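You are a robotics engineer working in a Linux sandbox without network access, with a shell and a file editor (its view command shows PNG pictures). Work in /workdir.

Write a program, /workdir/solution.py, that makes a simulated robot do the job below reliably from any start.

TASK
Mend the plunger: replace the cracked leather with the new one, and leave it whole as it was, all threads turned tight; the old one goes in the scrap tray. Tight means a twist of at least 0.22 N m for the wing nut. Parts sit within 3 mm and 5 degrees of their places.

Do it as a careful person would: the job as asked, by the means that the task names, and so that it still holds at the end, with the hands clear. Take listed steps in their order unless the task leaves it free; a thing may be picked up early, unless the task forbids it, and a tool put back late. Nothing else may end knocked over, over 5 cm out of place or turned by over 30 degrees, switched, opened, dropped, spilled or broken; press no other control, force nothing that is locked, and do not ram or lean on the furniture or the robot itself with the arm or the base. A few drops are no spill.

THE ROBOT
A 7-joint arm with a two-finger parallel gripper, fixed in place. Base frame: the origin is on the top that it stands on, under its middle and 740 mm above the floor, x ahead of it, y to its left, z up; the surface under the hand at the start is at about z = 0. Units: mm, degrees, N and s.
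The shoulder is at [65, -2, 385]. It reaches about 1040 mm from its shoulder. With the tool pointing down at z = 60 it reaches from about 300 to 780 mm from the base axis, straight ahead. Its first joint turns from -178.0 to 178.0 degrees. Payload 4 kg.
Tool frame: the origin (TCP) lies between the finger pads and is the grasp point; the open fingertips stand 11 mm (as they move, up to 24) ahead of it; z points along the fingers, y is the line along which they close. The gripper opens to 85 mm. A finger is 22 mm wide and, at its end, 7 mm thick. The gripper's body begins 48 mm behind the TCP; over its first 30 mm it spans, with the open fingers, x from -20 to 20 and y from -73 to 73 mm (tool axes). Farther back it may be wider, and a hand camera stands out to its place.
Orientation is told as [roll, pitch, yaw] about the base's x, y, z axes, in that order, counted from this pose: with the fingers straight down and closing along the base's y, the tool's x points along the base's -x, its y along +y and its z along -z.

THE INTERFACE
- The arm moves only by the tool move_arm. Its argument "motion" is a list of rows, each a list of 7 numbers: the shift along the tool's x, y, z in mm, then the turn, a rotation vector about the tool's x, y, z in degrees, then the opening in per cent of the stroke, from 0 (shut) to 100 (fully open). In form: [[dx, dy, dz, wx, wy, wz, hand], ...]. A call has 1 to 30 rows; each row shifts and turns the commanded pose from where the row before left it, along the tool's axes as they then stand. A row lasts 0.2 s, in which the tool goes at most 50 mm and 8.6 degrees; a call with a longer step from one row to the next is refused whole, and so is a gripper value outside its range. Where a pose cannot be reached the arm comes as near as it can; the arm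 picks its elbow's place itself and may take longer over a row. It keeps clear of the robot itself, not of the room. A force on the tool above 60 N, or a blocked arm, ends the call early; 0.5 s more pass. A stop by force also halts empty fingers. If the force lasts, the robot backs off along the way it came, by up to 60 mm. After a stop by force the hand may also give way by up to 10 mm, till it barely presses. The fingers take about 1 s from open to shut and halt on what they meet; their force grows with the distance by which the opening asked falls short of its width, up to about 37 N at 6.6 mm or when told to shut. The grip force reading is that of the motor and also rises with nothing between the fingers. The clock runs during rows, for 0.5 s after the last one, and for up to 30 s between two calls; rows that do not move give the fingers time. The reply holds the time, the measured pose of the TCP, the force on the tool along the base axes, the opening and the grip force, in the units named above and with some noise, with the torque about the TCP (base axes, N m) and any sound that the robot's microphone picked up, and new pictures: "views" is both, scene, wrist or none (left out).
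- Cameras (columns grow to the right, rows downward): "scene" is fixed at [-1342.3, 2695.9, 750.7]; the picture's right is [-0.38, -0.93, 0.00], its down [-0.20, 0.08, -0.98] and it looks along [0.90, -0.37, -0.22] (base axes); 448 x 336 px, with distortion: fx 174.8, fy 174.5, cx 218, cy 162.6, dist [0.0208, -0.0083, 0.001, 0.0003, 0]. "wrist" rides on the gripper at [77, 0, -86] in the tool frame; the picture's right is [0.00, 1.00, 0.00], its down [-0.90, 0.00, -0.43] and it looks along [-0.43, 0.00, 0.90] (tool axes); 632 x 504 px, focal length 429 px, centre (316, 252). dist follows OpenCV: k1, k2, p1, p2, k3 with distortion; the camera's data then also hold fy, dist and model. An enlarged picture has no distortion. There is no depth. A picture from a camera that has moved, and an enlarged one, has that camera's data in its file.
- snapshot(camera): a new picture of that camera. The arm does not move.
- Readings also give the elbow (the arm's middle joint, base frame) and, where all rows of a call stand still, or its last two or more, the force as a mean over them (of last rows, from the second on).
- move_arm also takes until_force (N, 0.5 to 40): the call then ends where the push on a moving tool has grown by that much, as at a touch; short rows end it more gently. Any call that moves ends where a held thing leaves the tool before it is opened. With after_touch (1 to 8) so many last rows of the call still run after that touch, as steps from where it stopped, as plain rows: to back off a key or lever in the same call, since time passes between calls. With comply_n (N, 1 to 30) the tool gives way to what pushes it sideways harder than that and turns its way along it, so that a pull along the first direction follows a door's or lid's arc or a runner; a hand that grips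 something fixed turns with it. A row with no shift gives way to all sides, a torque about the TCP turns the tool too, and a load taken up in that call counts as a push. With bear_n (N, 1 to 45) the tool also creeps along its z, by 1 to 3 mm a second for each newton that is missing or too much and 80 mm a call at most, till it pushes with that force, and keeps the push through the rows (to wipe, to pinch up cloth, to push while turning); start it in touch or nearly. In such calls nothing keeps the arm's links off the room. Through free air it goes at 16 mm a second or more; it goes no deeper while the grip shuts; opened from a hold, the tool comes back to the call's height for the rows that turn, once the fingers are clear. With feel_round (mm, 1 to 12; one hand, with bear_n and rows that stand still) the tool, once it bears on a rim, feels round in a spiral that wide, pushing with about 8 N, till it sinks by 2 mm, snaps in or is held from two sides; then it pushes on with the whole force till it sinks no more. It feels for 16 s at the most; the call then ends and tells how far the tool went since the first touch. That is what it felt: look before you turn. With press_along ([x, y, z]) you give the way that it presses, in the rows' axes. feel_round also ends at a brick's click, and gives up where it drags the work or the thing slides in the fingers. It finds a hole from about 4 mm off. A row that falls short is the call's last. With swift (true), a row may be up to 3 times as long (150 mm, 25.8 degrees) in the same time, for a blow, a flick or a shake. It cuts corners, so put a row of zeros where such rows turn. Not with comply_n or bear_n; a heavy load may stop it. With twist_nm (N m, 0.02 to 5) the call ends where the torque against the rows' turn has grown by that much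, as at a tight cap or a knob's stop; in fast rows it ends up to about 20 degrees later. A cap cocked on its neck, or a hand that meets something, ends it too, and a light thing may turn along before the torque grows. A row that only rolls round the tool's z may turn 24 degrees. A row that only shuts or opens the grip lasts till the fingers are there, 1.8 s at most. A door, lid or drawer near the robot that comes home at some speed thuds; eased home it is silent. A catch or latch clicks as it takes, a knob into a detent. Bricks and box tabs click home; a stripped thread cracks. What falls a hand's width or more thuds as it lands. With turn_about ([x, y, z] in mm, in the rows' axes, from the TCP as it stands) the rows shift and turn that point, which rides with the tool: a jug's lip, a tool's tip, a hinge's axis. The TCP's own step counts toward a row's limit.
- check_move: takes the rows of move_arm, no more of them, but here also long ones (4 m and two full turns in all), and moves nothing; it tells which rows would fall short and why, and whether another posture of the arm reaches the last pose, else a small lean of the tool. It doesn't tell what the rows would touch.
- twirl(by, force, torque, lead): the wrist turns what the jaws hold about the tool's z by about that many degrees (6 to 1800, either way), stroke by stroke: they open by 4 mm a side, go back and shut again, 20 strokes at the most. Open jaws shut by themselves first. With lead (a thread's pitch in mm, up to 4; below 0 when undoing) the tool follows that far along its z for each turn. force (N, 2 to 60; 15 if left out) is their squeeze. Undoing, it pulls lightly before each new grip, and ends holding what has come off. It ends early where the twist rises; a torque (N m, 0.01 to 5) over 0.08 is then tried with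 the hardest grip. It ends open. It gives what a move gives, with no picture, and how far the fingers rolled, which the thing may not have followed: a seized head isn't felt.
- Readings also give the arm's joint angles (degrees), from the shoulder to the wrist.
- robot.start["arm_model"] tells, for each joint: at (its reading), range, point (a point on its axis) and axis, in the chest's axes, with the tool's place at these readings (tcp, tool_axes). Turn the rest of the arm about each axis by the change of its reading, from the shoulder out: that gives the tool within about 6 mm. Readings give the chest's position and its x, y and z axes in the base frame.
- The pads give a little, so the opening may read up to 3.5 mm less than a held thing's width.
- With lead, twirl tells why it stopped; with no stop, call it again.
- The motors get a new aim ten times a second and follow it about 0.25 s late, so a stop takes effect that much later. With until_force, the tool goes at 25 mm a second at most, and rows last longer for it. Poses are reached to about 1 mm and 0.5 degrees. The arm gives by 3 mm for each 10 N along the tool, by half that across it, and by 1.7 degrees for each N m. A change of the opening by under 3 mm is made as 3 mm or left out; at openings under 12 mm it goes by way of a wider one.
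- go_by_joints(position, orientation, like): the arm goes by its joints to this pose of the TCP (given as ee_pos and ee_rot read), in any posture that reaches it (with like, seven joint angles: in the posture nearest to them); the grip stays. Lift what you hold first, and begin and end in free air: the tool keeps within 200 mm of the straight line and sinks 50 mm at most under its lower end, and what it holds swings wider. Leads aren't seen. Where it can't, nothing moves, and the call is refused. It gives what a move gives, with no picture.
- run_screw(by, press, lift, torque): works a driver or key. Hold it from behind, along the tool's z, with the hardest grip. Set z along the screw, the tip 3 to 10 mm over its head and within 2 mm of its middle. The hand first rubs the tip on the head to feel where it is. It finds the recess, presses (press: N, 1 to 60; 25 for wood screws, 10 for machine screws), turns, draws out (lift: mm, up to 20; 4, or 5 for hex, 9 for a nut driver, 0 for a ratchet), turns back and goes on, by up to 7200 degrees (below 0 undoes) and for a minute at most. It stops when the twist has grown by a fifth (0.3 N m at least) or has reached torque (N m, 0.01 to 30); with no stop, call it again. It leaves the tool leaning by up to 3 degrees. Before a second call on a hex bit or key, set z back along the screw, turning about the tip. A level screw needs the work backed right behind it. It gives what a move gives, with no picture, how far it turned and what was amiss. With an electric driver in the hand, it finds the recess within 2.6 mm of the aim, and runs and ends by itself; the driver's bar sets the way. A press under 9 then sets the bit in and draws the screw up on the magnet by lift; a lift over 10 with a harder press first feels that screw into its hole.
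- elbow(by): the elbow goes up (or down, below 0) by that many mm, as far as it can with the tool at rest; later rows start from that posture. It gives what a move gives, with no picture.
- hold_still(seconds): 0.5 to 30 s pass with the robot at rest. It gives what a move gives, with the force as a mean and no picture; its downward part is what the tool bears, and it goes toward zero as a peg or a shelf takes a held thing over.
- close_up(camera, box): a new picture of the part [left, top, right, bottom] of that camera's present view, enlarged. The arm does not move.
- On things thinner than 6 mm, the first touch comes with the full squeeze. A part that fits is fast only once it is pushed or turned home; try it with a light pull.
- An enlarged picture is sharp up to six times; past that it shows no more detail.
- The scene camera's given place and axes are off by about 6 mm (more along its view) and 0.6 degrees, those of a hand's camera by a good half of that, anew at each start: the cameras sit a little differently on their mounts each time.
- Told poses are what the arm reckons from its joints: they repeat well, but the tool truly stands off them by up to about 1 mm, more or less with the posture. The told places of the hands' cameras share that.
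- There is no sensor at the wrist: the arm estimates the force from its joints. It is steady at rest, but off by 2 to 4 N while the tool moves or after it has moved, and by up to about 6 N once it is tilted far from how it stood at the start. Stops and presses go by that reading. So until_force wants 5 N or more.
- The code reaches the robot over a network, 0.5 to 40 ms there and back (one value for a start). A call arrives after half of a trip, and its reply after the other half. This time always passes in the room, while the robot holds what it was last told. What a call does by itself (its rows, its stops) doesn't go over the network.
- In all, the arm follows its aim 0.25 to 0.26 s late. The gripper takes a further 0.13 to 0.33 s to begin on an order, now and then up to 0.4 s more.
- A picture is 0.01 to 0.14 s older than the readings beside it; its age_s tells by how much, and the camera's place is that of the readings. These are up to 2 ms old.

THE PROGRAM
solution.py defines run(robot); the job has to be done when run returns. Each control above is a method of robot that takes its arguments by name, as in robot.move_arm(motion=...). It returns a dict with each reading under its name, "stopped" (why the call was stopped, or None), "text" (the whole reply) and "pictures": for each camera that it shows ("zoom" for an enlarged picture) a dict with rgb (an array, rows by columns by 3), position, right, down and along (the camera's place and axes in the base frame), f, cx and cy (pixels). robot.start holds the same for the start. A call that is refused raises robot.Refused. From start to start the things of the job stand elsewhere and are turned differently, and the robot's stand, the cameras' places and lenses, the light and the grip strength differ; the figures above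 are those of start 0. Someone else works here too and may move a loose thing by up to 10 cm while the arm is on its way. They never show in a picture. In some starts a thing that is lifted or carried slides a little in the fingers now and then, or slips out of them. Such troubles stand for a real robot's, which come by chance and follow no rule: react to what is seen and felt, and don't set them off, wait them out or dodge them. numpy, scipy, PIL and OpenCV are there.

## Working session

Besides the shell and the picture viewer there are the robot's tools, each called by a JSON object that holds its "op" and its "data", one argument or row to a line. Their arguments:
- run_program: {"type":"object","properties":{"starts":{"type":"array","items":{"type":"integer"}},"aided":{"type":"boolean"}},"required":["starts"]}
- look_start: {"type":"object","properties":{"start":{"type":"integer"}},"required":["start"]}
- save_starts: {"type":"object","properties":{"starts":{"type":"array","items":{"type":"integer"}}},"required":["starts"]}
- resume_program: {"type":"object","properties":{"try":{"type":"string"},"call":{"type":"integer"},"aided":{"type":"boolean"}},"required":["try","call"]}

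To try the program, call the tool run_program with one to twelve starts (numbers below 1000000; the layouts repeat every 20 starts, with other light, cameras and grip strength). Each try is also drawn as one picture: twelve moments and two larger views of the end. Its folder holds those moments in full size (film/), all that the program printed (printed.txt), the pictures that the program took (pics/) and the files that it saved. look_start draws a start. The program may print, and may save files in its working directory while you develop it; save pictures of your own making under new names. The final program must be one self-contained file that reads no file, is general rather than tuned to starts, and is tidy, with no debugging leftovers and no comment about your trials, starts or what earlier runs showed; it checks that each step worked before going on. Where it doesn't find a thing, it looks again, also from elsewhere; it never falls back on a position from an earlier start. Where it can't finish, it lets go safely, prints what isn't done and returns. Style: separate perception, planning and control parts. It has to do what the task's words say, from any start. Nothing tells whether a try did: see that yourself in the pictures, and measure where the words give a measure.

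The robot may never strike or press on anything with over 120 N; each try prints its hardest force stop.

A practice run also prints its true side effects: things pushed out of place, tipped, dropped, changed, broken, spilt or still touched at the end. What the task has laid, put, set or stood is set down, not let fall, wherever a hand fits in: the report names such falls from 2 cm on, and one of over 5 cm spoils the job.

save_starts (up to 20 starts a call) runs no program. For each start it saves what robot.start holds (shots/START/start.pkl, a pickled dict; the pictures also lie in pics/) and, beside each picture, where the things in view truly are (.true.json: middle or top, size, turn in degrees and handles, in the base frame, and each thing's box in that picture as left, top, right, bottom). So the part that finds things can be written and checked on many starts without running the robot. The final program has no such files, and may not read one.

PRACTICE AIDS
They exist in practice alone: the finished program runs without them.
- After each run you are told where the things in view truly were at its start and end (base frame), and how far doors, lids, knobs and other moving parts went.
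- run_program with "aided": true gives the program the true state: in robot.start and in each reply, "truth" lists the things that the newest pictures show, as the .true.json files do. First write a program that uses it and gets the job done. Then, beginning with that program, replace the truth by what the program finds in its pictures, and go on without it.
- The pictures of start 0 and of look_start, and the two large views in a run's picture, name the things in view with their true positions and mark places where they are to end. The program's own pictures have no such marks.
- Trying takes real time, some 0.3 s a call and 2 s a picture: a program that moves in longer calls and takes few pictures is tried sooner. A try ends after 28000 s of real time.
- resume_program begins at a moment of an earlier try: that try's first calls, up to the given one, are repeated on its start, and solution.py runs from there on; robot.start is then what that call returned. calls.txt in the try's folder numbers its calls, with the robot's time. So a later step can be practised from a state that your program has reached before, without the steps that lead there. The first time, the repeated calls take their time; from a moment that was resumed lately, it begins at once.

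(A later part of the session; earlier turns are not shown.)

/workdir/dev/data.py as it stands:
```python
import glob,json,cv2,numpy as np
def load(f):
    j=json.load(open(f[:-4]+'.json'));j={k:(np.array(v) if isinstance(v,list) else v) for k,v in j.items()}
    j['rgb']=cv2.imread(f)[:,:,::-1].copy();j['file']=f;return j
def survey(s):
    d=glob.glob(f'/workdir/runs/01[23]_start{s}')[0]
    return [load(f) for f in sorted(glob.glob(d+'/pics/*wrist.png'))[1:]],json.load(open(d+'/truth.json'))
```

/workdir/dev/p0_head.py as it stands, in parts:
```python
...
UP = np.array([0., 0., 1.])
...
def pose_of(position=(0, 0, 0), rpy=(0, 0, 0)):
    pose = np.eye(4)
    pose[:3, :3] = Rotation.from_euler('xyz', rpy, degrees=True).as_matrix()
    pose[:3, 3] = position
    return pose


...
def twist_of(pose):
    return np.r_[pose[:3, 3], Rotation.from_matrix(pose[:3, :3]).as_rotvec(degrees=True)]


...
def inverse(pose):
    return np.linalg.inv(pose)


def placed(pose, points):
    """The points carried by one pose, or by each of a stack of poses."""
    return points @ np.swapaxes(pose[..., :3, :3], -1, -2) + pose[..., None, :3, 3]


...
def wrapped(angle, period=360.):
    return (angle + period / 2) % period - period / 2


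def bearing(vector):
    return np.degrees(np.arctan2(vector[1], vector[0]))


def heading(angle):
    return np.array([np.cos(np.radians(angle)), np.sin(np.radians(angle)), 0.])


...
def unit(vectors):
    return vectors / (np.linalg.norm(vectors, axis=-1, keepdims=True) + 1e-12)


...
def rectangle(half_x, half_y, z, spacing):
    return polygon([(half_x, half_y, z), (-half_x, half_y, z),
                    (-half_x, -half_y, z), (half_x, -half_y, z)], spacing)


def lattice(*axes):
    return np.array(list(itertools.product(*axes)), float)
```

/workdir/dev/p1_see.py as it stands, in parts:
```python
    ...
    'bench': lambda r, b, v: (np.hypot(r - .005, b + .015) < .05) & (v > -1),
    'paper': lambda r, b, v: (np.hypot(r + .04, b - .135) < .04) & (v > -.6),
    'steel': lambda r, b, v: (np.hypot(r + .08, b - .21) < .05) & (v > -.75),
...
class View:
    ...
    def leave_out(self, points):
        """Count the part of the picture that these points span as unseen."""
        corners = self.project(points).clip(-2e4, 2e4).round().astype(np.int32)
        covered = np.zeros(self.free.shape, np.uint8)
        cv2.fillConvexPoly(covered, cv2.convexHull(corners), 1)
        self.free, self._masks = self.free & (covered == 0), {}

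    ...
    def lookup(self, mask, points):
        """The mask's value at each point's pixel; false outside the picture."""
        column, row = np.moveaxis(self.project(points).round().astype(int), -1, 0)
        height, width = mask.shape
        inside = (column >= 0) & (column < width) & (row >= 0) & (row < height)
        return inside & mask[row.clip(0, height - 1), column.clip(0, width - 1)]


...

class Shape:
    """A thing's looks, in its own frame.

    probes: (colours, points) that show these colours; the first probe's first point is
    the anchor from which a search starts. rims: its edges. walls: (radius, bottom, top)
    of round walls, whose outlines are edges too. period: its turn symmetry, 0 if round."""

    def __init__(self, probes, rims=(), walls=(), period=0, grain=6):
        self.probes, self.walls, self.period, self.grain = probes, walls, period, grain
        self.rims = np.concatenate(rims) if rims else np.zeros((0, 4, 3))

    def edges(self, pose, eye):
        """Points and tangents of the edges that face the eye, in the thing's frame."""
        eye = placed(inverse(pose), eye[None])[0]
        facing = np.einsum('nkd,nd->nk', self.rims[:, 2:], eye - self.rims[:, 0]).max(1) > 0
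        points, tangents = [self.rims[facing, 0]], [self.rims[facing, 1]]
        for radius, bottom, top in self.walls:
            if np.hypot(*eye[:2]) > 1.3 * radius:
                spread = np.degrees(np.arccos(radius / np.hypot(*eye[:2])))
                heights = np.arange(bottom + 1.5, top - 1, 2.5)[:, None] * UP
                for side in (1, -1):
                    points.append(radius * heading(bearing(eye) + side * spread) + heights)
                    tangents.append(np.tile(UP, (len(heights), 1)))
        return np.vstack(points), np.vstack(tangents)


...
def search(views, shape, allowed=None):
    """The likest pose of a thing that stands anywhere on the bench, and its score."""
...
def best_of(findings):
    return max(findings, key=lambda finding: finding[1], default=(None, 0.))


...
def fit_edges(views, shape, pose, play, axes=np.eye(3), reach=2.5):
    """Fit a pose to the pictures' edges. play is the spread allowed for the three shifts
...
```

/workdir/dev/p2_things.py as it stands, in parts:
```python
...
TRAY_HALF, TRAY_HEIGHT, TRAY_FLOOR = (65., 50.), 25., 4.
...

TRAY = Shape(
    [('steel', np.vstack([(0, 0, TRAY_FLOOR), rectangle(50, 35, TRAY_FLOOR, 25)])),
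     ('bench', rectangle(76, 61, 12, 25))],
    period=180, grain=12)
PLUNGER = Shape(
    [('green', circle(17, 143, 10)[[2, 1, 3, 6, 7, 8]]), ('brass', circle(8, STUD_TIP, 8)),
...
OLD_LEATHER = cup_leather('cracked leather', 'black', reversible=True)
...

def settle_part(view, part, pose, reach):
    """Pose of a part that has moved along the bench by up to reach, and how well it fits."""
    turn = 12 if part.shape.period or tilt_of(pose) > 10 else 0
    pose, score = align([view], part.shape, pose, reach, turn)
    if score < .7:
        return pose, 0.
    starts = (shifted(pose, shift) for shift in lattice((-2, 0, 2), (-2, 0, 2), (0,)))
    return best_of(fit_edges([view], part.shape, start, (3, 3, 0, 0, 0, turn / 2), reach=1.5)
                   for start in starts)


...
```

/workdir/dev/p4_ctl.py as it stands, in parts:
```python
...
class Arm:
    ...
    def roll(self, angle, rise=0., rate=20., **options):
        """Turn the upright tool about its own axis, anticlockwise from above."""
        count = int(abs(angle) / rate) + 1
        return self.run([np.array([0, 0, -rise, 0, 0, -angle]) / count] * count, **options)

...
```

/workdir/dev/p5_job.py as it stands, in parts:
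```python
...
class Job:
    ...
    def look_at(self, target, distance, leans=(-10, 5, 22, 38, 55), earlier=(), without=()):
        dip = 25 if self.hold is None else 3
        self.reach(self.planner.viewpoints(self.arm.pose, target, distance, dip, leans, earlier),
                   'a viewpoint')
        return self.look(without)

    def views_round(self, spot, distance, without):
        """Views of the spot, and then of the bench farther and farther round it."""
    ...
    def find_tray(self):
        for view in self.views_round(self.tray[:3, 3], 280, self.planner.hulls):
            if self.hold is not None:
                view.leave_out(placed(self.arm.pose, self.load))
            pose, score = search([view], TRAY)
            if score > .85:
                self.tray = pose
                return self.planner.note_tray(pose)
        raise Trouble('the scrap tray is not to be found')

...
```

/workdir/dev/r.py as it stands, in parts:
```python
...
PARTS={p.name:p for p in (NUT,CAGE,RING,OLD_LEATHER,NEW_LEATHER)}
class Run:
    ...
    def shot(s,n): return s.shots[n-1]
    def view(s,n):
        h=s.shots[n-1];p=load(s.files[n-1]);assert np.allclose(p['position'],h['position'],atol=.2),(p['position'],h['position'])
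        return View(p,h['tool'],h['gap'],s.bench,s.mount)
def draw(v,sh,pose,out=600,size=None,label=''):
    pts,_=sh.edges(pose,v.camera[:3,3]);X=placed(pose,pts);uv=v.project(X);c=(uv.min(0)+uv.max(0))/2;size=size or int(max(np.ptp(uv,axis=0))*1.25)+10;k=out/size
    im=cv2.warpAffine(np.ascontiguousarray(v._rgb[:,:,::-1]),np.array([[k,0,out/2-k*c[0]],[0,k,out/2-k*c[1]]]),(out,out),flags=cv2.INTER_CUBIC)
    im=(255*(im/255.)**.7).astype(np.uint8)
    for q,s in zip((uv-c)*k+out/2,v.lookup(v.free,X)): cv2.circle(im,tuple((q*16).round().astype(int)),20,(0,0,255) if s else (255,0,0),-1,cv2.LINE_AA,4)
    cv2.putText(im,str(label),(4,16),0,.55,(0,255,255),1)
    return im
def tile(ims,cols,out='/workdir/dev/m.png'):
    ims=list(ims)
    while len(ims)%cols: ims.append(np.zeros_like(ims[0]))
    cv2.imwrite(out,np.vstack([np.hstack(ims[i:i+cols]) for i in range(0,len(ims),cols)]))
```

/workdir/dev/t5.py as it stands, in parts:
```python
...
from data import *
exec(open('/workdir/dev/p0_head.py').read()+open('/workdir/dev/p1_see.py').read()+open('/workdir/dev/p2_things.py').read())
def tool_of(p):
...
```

View /workdir/dev/m.png

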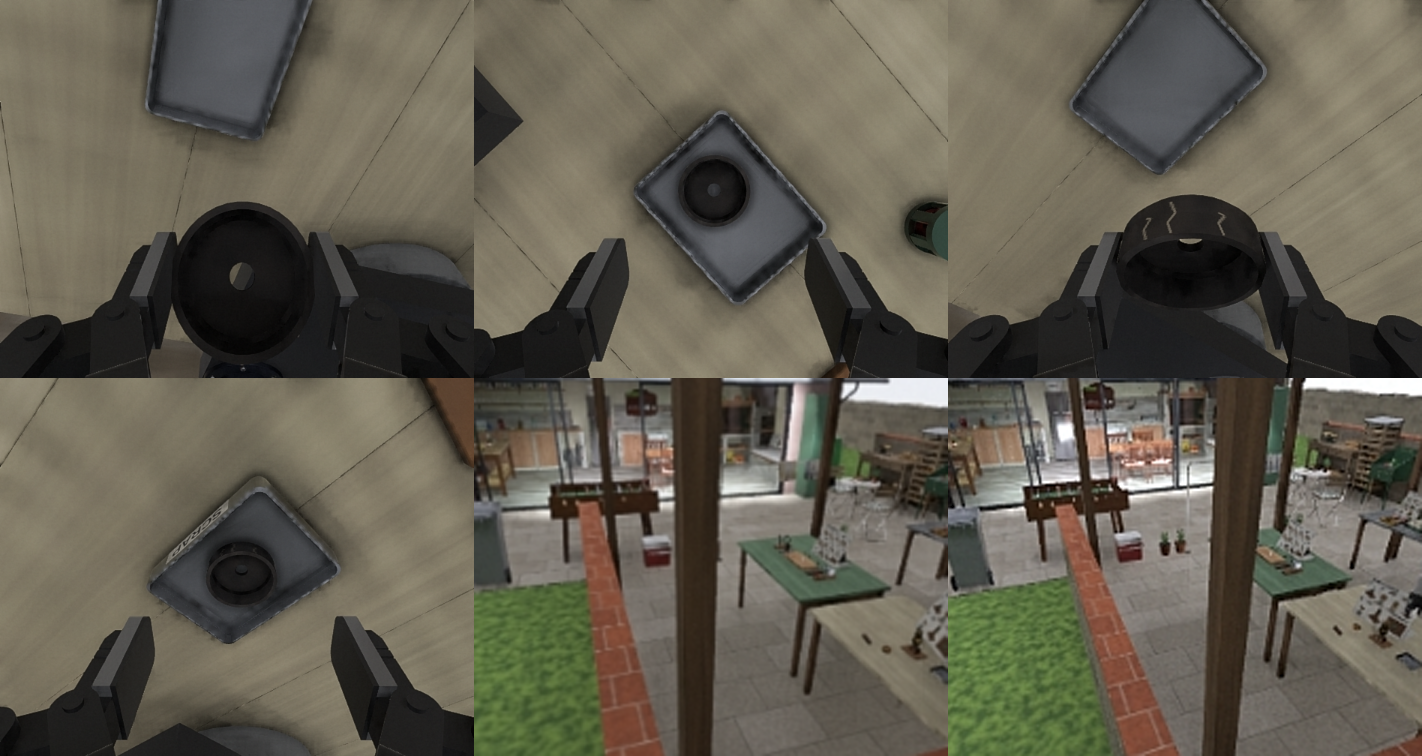

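```bash
cd /workdir; cat > dev/w1.py <<'E'
import sys;sys.path.insert(0,'dev')
from r import *
def outline(hx,hy,z,outer=True):
    out=[]
    for k in range(4):
        a,b=((hx,hy),(hy,hx))[k%2];n=heading(90*k);t=heading(90*k+90)
        out.append(np.array([(a*n+s*t+z*UP,t,UP,UP) for s in np.arange(-b+8,b-7,4.)]))
    return out
res=[];ims=[]
for d in sorted(glob.glob('/workdir/runs/024_*')):
    R=Run(d.split('/')[-1]);L=open(d+'/log.txt').read().split('\n')
    ts=[]
    for i,l in enumerate(L):
        if '> find_tray' in l:
            for m in L[i+1:]:
                if 'travel' in m and 'True' in m: ts.append(float(m.split()[0]));break
    for t in ts[:2]:
        n=[k+1 for k,s in enumerate(R.shots) if abs(s['t']-t)<.06][-1];v=R.view(n);s=R.shot(n);T=s['truth'].get('scrap tray') or s['truth'].get('scrap tin')
        if s['hold'] is not None: v.leave_out(placed(s['tool']@s['hold'],OLD_LEATHER.body))
        else:
            o=s['truth']['cracked leather'];v.leave_out(placed(pose_of((*o['centre'][:2],4)),1.1*OLD_LEATHER.body))
        tp=pose_of((*T['centre'][:2],0),(0,0,T['yaw']))
        p,sc=search([v],TRAY)
        sh=Shape(TRAY.probes,outline(65,50,25))
        q,f=fit_edges([v],sh,tp,(3,3,3,0,0,2),reach=2)
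        print(d[-7:],n,'held' if s['hold'] is not None else 'free','%.2f'%sc,twist_of(inverse(tp)@p)[[0,1,5]].round(0),'| %.2f'%f,twist_of(inverse(tp)@q)[[0,1,2,5]].round(1))
        if len(ims)<6: ims.append(draw(v,sh,tp,450))
tile(ims,3)
E
python3 dev/w1.py
```

```text
start20 36 held 1.00 [   8.    1. -179.] | 0.96 [ 1.3  1.6 -0.4  0.1]
start20 39 free 0.91 [-24.   5. 180.] | 0.85 [-0.9  1.5 -5.4  0.1]
start23 36 held 1.00 [  7.   0. 178.] | 0.84 [-1.3  0.7  0.  -0.3]
start23 39 free 0.91 [-18.   3. 180.] | 0.91 [-0.6  0.4 -0.5 -0.2]
start24 36 held 1.00 [  20.    1. -180.] | 0.84 [-1.6 -0.1 -1.2  0. ]
start24 39 free 1.00 [ -4.   0. 180.] | 0.89 [-1.5 -0.4 -0.7 -0.2]
start26 37 held 0.98 [  4.   0. 179.] | 0.97 [-1.1 -0.2 -0.7  0.4]
start26 40 free 0.91 [ -18.    4. -180.] | 0.89 [ 0.   0.6 -1.   0.5]
start27 36 held 1.00 [ 24.  -2. -90.] | 0.81 [ 0.1  0.1 -0.9 -0.1]
start27 39 free 1.00 [  1.  -0. 179.] | 0.95 [ 1.1 -0.7 -1.2 -0.5]
start29 35 held 1.00 [  1.  -1. 180.] | 0.91 [-1.  -0.7 -1.2 -0. ]
start29 38 free 1.00 [  -1.    1. -180.] | 0.94 [-1.1  0.  -1.7 -0.1]
start32 36 held 1.00 [ 2. -2. -0.] | 0.81 [-0.1 -0.3  0.6 -0.2]
start32 39 free 0.87 [33.  8. 89.] | 0.79 [-0.9  0.8 -1.8 -0.3]
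start33 35 held 0.98 [   5.   -0. -176.] | 0.92 [ 0.8  0.1 -0.4  0.2]
start33 38 free 0.91 [ -19.    2. -180.] | 0.79 [ 0.7  0.4 -1.   0.1]
start34 36 held 1.00 [7. 0. 1.] | 0.95 [ 0.4 -0.6  0.3 -0.1]
start34 39 free 0.88 [  -7.    7. -134.] | 0.92 [ 0.7 -0.6  0.2 -0.1]
start35 36 held 0.98 [  7.   1. 174.] | 0.92 [-1.1  1.1 -0.9 -0.1]
start35 39 free 0.88 [  -7.    2. -171.] | 0.83 [-0.7  1.3 -2.1 -0.2]
start36 35 held 1.00 [  15.   -0. -180.] | 0.91 [-0.7 -0.7 -1.5  0.1]
start36 38 free 0.89 [  -6.    5. -180.] | 0.72 [ 3.5  0.3 -4.8  0.1]
start37 35 held 1.00 [   7.   -2. -175.] | 0.96 [ 1.  -1.1 -0.6  0.4]
start37 38 free 0.91 [ -19.    4. -180.] | 0.83 [ 0.9  0.  -1.3  0.4]
```

View /workdir/dev/m.png

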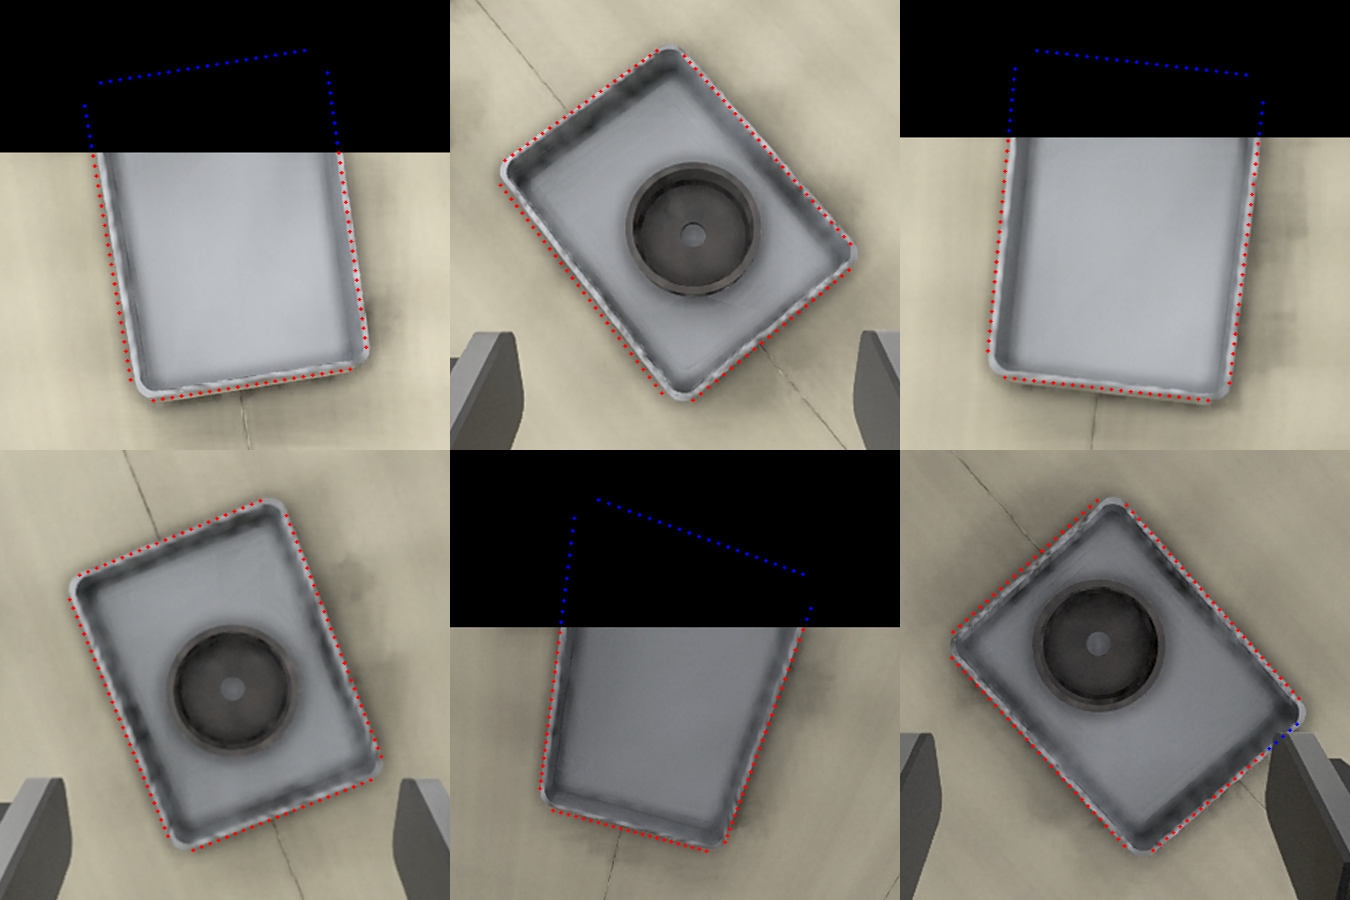

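```bash
cd /workdir; python3 - <<'E'
p='dev/p2_things.py';s=open(p).read()
s=s.replace('''TRAY = Shape(
    [('steel', np.vstack([(0, 0, TRAY_FLOOR), rectangle(50, 35, TRAY_FLOOR, 25)])),
     ('bench', rectangle(76, 61, 12, 25))],
    period=180, grain=12)
''','''TRAY = Shape(
    [('steel', np.vstack([(45, 0, TRAY_FLOOR), rectangle(50, 35, TRAY_FLOOR, 25)])),
     ('bench', rectangle(76, 61, 12, 25))],
    [brim(*TRAY_HALF, TRAY_HEIGHT)], period=360, grain=12)
''')
s=s.replace('''def settle_part(view''','''def tray_in(view):
    """Pose of the tray, if most of its brim is in the view, and how well it fits."""
    pose, score = search([view], TRAY)
    if score < .7 or view.lookup(view.free, placed(pose, TRAY.rims[:, 0])).mean() < .8:
        return pose, 0.
    return best_of(fit_edges([view], TRAY, pose @ pose_of(shift), (4, 4, 0, 0, 0, 3), reach=3)
                   for shift in lattice((-5, 0, 5), (-5, 0, 5), (0,)))


def settle_part(view''')
open(p,'w').write(s)
p='dev/p1_see.py';s=open(p).read()
s=s.replace('''class Shape:''','''def brim(half_x, half_y, z):
    """Edge samples, like those of rim, of a level rectangle with rounded corners."""
    points = rectangle(half_x, half_y, z, 4)
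    tangents, up = unit(np.roll(points, -1, 0) - points), np.tile(UP, (len(points), 1))
    straight = (abs(points[:, 0]) < half_x - 7) | (abs(points[:, 1]) < half_y - 7)
    return np.stack([points, tangents, up, up], 1)[straight]


class Shape:''')
open(p,'w').write(s)
E
cat > dev/w2.py <<'E'
import sys,time;sys.path.insert(0,'dev')
from r import *
rows=[]
for d in sorted(glob.glob('/workdir/runs/02[24]_*')):
    R=Run(d.split('/')[-1]);out=[]
    for n,s in enumerate(R.shots,1):
        T=s['truth'].get('scrap tray')
        if T is None and n%5: continue
        v=R.view(n)
        if s['hold'] is not None: v.leave_out(placed(s['tool']@s['hold'],PARTS[s['held']].body))
        o=s['truth'].get('cracked leather')
        if o and o['foot_top_z'][0]<10: v.leave_out(placed(pose_of((*o['centre'][:2],4)),1.1*OLD_LEATHER.body))
        t=time.process_time();p,f=tray_in(v);t=time.process_time()-t
        if T is None:
            if f>0: out.append('FP#%d %.2f'%(n,f))
            continue
        tp=pose_of((*T['centre'][:2],0),(0,0,T['yaw']));vis=v.lookup(v.free,placed(tp,TRAY.rims[:,0])).mean()
        if p is None: e=999;y=0
        else: e=np.linalg.norm((p-tp)[:2,3]);y=wrapped(bearing(p[:3,0])-T['yaw'],180)
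        rows.append((n,vis,f,e,y,t))
        if n>5 and ((vis>.85 and f<.6) or (f>.5 and (e>4 or abs(y)>3))): out.append('#%d vis%.2f f%.2f e%.0f y%.0f s%.2f'%(n,vis,f,e,y,search([v],TRAY)[1]))
    print(d[-11:],out)
rows=np.array(rows);g=rows[(rows[:,0]>5)&(rows[:,1]>.85)];print(len(g),(g[:,2]>.6).mean(),np.percentile(g[g[:,2]>.6,3],[50,90,100]),rows[:,5].max())
g=rows[(rows[:,0]<=5)&(rows[:,1]>.85)];print(len(g),np.percentile(g[:,2],[0,10,50]),np.percentile(g[:,3],[50,90,100]))
E
python3 dev/w2.py
```

```text
/022_start1 ['#34 vis1.00 f0.45 e10 y-0 s0.91']
022_start10 ['#57 vis1.00 f0.44 e2 y-3 s1.00', '#59 vis0.98 f0.66 e4 y0 s1.00']
022_start11 ['#40 vis1.00 f0.73 e6 y0 s1.00']
/022_start2 []
/022_start5 []
/022_start8 []
024_start20 ['#39 vis1.00 f0.84 e4 y-0 s1.00']
024_start23 ['#79 vis1.00 f0.00 e8 y90 s0.68']
024_start24 ['#40 vis1.00 f0.00 e27 y-88 s0.92', '#50 vis0.88 f0.36 e74 y-1 s0.84', '#53 vis1.00 f0.48 e22 y90 s0.91', '#54 vis0.95 f0.86 e6 y-0 s1.00', '#55 vis1.00 f0.00 e28 y-89 s0.95', '#56 vis1.00 f0.49 e5 y3 s1.00', '#60 vis0.94 f0.57 e2 y-0 s0.93', '#66 vis1.00 f0.47 e2 y0 s0.96', 'FP#70 0.77']
024_start26 ['#68 vis0.98 f0.00 e60 y-89 s0.68']
024_start27 ['#54 vis0.88 f0.31 e27 y-1 s0.85']
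024_start29 []
024_start32 []
024_start33 []
024_start34 ['#43 vis1.00 f0.70 e5 y0 s0.92', '#44 vis0.86 f0.46 e2 y-5 s0.97', '#46 vis1.00 f0.61 e5 y1 s1.00']
024_start35 []
024_start36 ['#40 vis1.00 f0.83 e5 y0 s1.00']
024_start37 []
59 0.7796610169491526 [2.58 4.49 6.21] 0.11197824999999995Traceback (most recent call last):
  File "/workdir/dev/w2.py", line 24, in <module>
    g=rows[(rows[:,0]<=5)&(rows[:,1]>.85)];print(len(g),np.percentile(g[:,2],[0,10,50]),np.percentile(g[:,3],[50,90,100]))
                                                        ~~~~~~~~~~~~~^^^^^^^^^^^^^^^^^^
    return _quantile_unchecked(
        a, q, axis, out, overwrite_input, method, keepdims, weights)
    return _ureduce(a,
                    func=_quantile_ureduce_func,
    ...<5 lines>...
                    overwrite_input=overwrite_input,
                    method=method)
    r = func(a, **kwargs)
    result = _quantile(arr,
                       quantiles=q,
    ...<2 lines>...
                       out=out,
                       weights=wgt)
    slices_having_nans = np.isnan(arr[-1, ...])
                                  ~~~^^^^^^^^^
IndexError: index -1 is out of bounds for axis 0 with size 0
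```

```bash
cd /workdir; python3 - <<'E'
p='dev/p2_things.py';s=open(p).read()
a=s.index('def tray_in');b=s.index('def settle_part')
s=s[:a]+'''def tray_in(view):
    """Pose of the tray, and the share of its brim that is seen where it should be."""
    pose, score = search([view], TRAY)
    if score < .6:
        return pose, 0.

    def fitted(x, y, yaw):
        start = pose @ pose_of((x, y, 0), (0, 0, yaw))
        tray, fit = fit_edges([view], TRAY, start, (4, 4, 0, 0, 0, 3), reach=3)
        return tray, fit * view.lookup(view.free, placed(tray, TRAY.rims[:, 0])).mean()

    steps = range(-18, 19, 6)
    return best_of(fitted(*start) for start in lattice(steps, steps, (0, 90)))


'''+s[b:]
open(p,'w').write(s)
E
sed -i '$d' dev/w2.py; sed -i 's/(f>.5 and (e>4 or abs(y)>3))/(f>.45 and (e>6 or abs(y)>4))/; s/if f>0: out/if f>.3: out/' dev/w2.py; python3 dev/w2.py
```

```text
/022_start1 ['#39 vis0.73 f0.56 e7 y0 s1.00']
022_start10 ['FP#5 0.51', '#7 vis0.53 f0.45 e16 y1 s0.85', '#36 vis0.71 f0.48 e7 y0 s1.00', '#38 vis0.64 f0.53 e12 y0 s1.00', '#43 vis0.50 f0.47 e14 y0 s0.85', '#57 vis1.00 f0.46 e1 y-3 s1.00', '#65 vis0.83 f0.55 e10 y0 s1.00']
022_start11 []
/022_start2 ['#35 vis0.65 f0.53 e11 y0 s0.98', '#46 vis0.64 f0.50 e11 y0 s0.89']
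/022_start5 []
/022_start8 ['#6 vis0.62 f0.57 e8 y0 s1.00', '#35 vis0.68 f0.58 e8 y-0 s0.98', '#48 vis0.68 f0.59 e15 y-0 s1.00', '#51 vis0.70 f0.56 e11 y-0 s1.00']
024_start20 ['#9 vis0.61 f0.47 e19 y0 s0.80']
024_start23 []
024_start24 ['#9 vis0.52 f0.48 e18 y0 s0.82', '#40 vis1.00 f0.42 e2 y-0 s0.92', '#49 vis1.00 f0.59 e3 y-0 s1.00', '#50 vis0.88 f0.33 e61 y90 s0.84', '#55 vis1.00 f0.53 e2 y-0 s0.95', '#56 vis1.00 f0.53 e7 y-0 s1.00', '#60 vis0.94 f0.43 e3 y-0 s0.93', '#65 vis0.96 f0.56 e2 y0 s0.88', '#66 vis1.00 f0.50 e2 y0 s0.96', '#67 vis1.00 f0.60 e19 y0 s0.88', 'FP#70 0.78']
024_start26 ['#29 vis1.00 f0.53 e1 y1 s0.84', '#68 vis0.98 f0.26 e42 y1 s0.68']
024_start27 ['#10 vis0.62 f0.52 e16 y-0 s0.72', '#32 vis0.57 f0.49 e16 y-0 s0.92', '#54 vis0.88 f0.44 e11 y-0 s0.85', '#57 vis1.00 f0.71 e6 y-0 s0.87']
024_start29 []
024_start32 ['#6 vis0.44 f0.46 e7 y-0 s0.79', '#35 vis0.62 f0.49 e12 y-0 s0.98', '#44 vis0.64 f0.51 e12 y-0 s0.93']
024_start33 ['#6 vis0.58 f0.48 e9 y-0 s0.92', '#9 vis0.53 f0.49 e16 y1 s0.80']
024_start34 ['#9 vis0.51 f0.45 e18 y-0 s0.90', '#43 vis1.00 f0.66 e10 y-0 s0.92', '#44 vis0.86 f0.35 e3 y-5 s0.97']
024_start35 []
024_start36 ['#39 vis1.00 f0.74 e14 y-0 s0.92']
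024_start37 []
59 0.7796610169491526 [ 2.8   5.83 19.25] 0.40613781000000415
```

```bash
cd /workdir; cat > dev/w3.py <<'E'
import sys;sys.path.insert(0,'dev')
from r import *
ims=[]
for d,n in (('024_start36',39),('024_start34',43),('024_start24',67),('024_start24',66),('024_start24',40),('022_start10',57)):
    R=Run(d);v=R.view(n);s=R.shot(n);o=s['truth'].get('cracked leather')
    if o and o['foot_top_z'][0]<10: v.leave_out(placed(pose_of((*o['centre'][:2],4)),1.1*OLD_LEATHER.body))
    p,f=tray_in(v);ims.append(draw(v,TRAY,p,450,label='%.2f'%f))
tile(ims,3)
E
python3 dev/w3.py
```

```text
(no output)
```

View /workdir/dev/m.png

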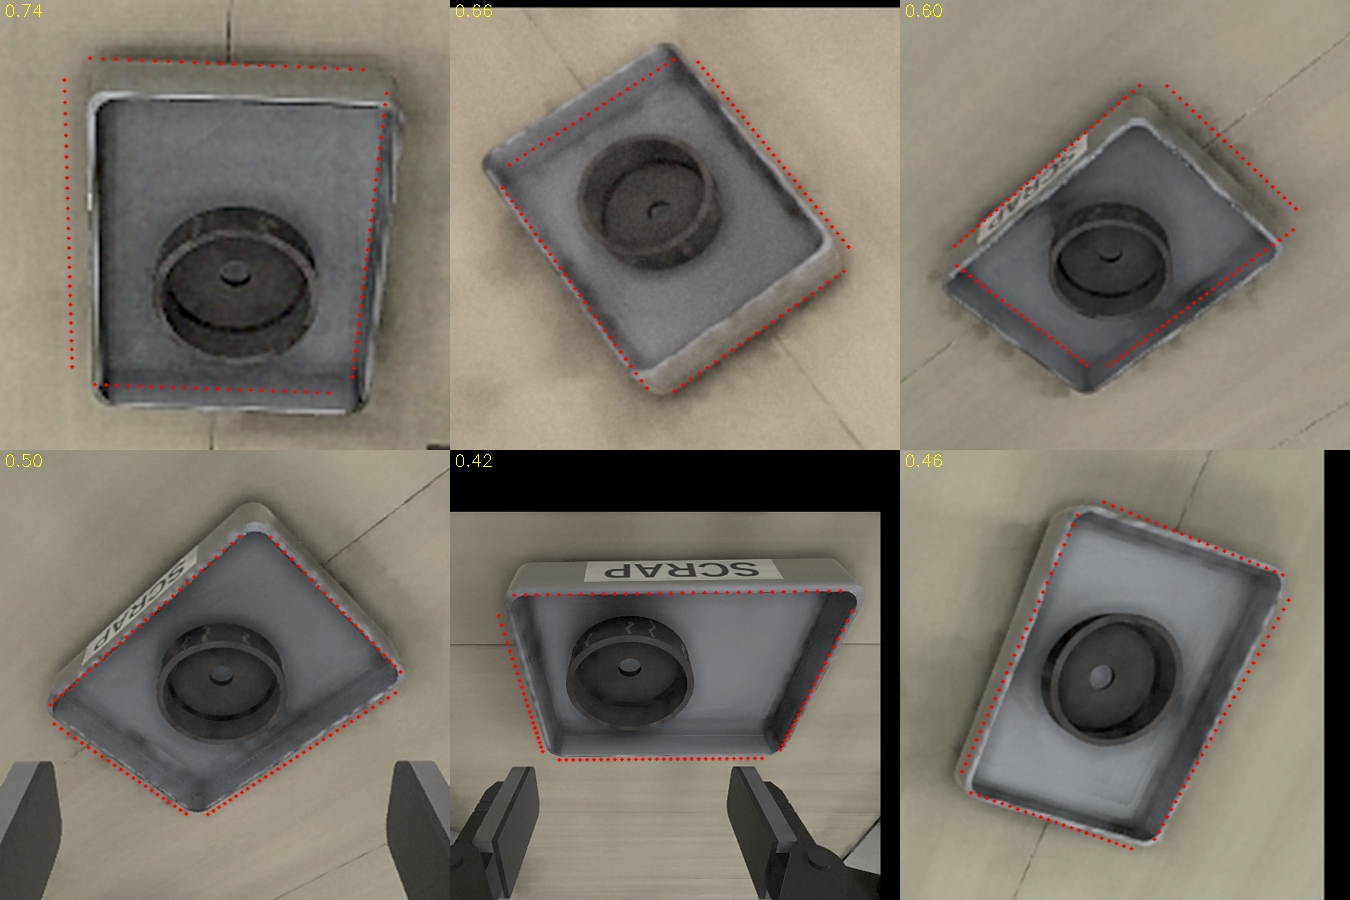

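```bash
cd /workdir; python3 - <<'E'
p='dev/p2_things.py';s=open(p).read()
a=s.index('def tray_in');b=s.index('def settle_part')
s=s[:a]+s[b:]
a=s.index('TRAY = Shape');b=s.index('PLUNGER = Shape')
s=s[:a]+'''TRAY = Shape(
    [('steel', np.vstack([(45, 0, TRAY_FLOOR), rectangle(45, 30, TRAY_FLOOR, 25)])),
     ('cool', rectangle(59, 44, TRAY_HEIGHT, 15)), ('warm', rectangle(69, 54, TRAY_HEIGHT, 15))],
    period=360, grain=8)
'''+s[b:]
open(p,'w').write(s)
p='dev/p1_see.py';s=open(p).read()
a=s.index('def brim');b=s.index('class Shape')
s=s[:a]+s[b:]
s=s.replace("""    'paper':""","""    'warm': lambda r, b, v: b < .1,
    'cool': lambda r, b, v: b > .1,
    'paper':""")
open(p,'w').write(s)
E
cat > dev/w2.py <<'E'
import sys,time;sys.path.insert(0,'dev')
from r import *
if len(sys.argv)>1: exec(sys.argv[1])
rows=[];RIM=rectangle(65,50,25,5)
for d in sorted(glob.glob('/workdir/runs/02[24]_*')):
    R=Run(d.split('/')[-1]);out=[];tp=None
    for s in R.shots:
        T=s['truth'].get('scrap tray') or s['truth'].get('scrap tin')
        if T and 'centre' in T: tp=pose_of((*T['centre'][:2],0),(0,0,T['yaw']));break
    for n,s in enumerate(R.shots,1):
        T=s['truth'].get('scrap tray')
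        if T: tp=pose_of((*T['centre'][:2],0),(0,0,T['yaw']))
        if T is None and n%5 and n>5: continue
        v=R.view(n)
        if s['hold'] is not None: v.leave_out(placed(s['tool']@s['hold'],PARTS[s['held']].body))
        o=s['truth'].get('cracked leather')
        if o and o['foot_top_z'][0]<10: v.leave_out(placed(pose_of((*o['centre'][:2],4)),1.1*OLD_LEATHER.body))
        t=time.process_time();p,f=search([v],TRAY);t=time.process_time()-t
        vis=v.lookup(v.free,placed(tp,RIM)).mean()
        if p is None: e=999;y=0;pv=0
        else: e=np.linalg.norm((p-tp)[:2,3]);y=wrapped(bearing(p[:3,0])-bearing(tp[:3,0]),180);pv=v.lookup(v.free,placed(p,RIM)).mean()
        rows.append((n,vis,f,e,y,t))
        if (vis>.85 and f<.85) or (f>.75 and (e>7 or abs(y)>5)): out.append('#%d v%.2f/%.2f f%.2f e%.0f y%.0f'%(n,vis,pv,f,e,y))
    print(d[-11:],out)
rows=np.array(rows);g=rows[(rows[:,0]>5)&(rows[:,1]>.85)];print(len(g),(g[:,2]>.85).mean(),np.percentile(g[g[:,2]>.85,3],[50,90,100]),rows[:,5].max())
g=rows[(rows[:,0]<=5)&(rows[:,1]>.85)];print(len(g),np.percentile(g[:,2],[0,10,50]),np.percentile(g[:,3],[50,90,100]))
E
python3 dev/w2.py
```

```text
/022_start1 []
022_start10 ['#5 v0.49/0.54 f0.85 e11 y1', '#43 v0.51/0.54 f0.84 e7 y-2', '#46 v0.50/0.54 f0.82 e8 y-1']
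022_start11 []
/022_start2 []
/022_start5 []
/022_start8 ['#9 v0.51/0.67 f0.77 e19 y88']
024_start20 []
024_start23 ['#79 v1.00/1.00 f0.77 e3 y-0']
024_start24 []
024_start26 ['#3 v0.53/0.57 f0.87 e8 y-3', '#68 v0.98/0.99 f0.82 e5 y-2']
024_start27 []
024_start29 []
024_start32 []
024_start33 []
024_start34 []
024_start35 []
024_start36 []
024_start37 []
58 0.9655172413793104 [1.81 3.86 5.8 ] 0.16352254000000244
37 [1. 1. 1.] [1.43 3.13 4.37]
```

```bash
cd /workdir; python3 - <<'E'
p='dev/p5_job.py';s=open(p).read()
s=s.replace("dip = 25 if self.hold is None else 3","dip = 25 if self.hold is None else 9")
s=s.replace("self.views_round(self.tray[:3, 3], 280, self.planner.hulls)","self.views_round(self.tray[:3, 3], 340, self.planner.hulls)")
s=s.replace("""            if score > .85:
                self.tray""","""            if score > .88:
                self.tray""")
open(p,'w').write(s)
E
grep -c . runs/024_start29/calls.txt; cat runs/024_start29/pics/000_wrist.json | head -c 600; ls runs/024_start29/film | head -3; grep -h "robot's body" runs/02[24]_*/log.txt | wc -l;  grep -l "robot's body" runs/0[12]*/log.txt
```

```text
442
{"position": [2.2, 439.2, 495.6], "right": [-0.0006, 1.0, -0.0017], "down": [0.903, 0.0012, 0.4296], "along": [0.4296, -0.0013, -0.903], "f": 429.3, "cx": 316.0, "cy": 252.0, "age_s": 0.12}00_0s.png
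01_27s.png
02_65s.png
13
runs/017_start7/log.txt
runs/024_start24/log.txt
runs/024_start29/log.txt
```

{"op": "look_start", "data": {
  "start": 29
}}

```text
t: 0.0
ee_pos: [78.0, 439.2, 408.1]
ee_rot: [0.0, 0.1, 0.0]
ft_force: [0.1, 0.0, 0.1]
moment: [-0.01, 0.02, 0.0]
finger_gap: 85.3
gripper_force: 0.1
joint angles: [84.9, 18.5, -3.7, 83.8, 1.1, 77.8, 91.4]
elbow: [77.0, 132.0, 784.0]
chest position: [0.0, 0.0, 384.8]
chest axes: [[1.0, -0.0004, 0.0], [0.0004, 1.0, 0.0], [0.0, 0.0, 1.0]]
pictures: runs/025_start29/pics/000_scene.png, runs/025_start29/pics/000_wrist.png
```

```bash
cd /workdir; python3 - <<'E'
import sys;sys.path.insert(0,'dev')
from r import *
ims=[cv2.resize(cv2.imread(f),(672,504),interpolation=cv2.INTER_CUBIC) for f in ('runs/025_start29/pics/000_scene.png','runs/025_start29/pics/000_wrist.png','runs/024_start29/film/00_0s.png','runs/024_start29/film/01_27s.png')]
tile(ims,2)
E
grep -h "robot's body" runs/017_start7/log.txt | cut -c1-250 | head -3
```

```text
 269.6           ~ stops so far: 1 | stopped in row 10: the arm was blocked (arm near the robot's body); the commanded pose is now the measured one
 269.6           !! travel Trouble("the arm met something: stopped in row 10: the arm was blocked (arm near the robot's body); the commanded pose is now the measured one")
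 269.6         !! reach Trouble("the arm met something: stopped in row 10: the arm was blocked (arm near the robot's body); the commanded pose is now the measured one")
```

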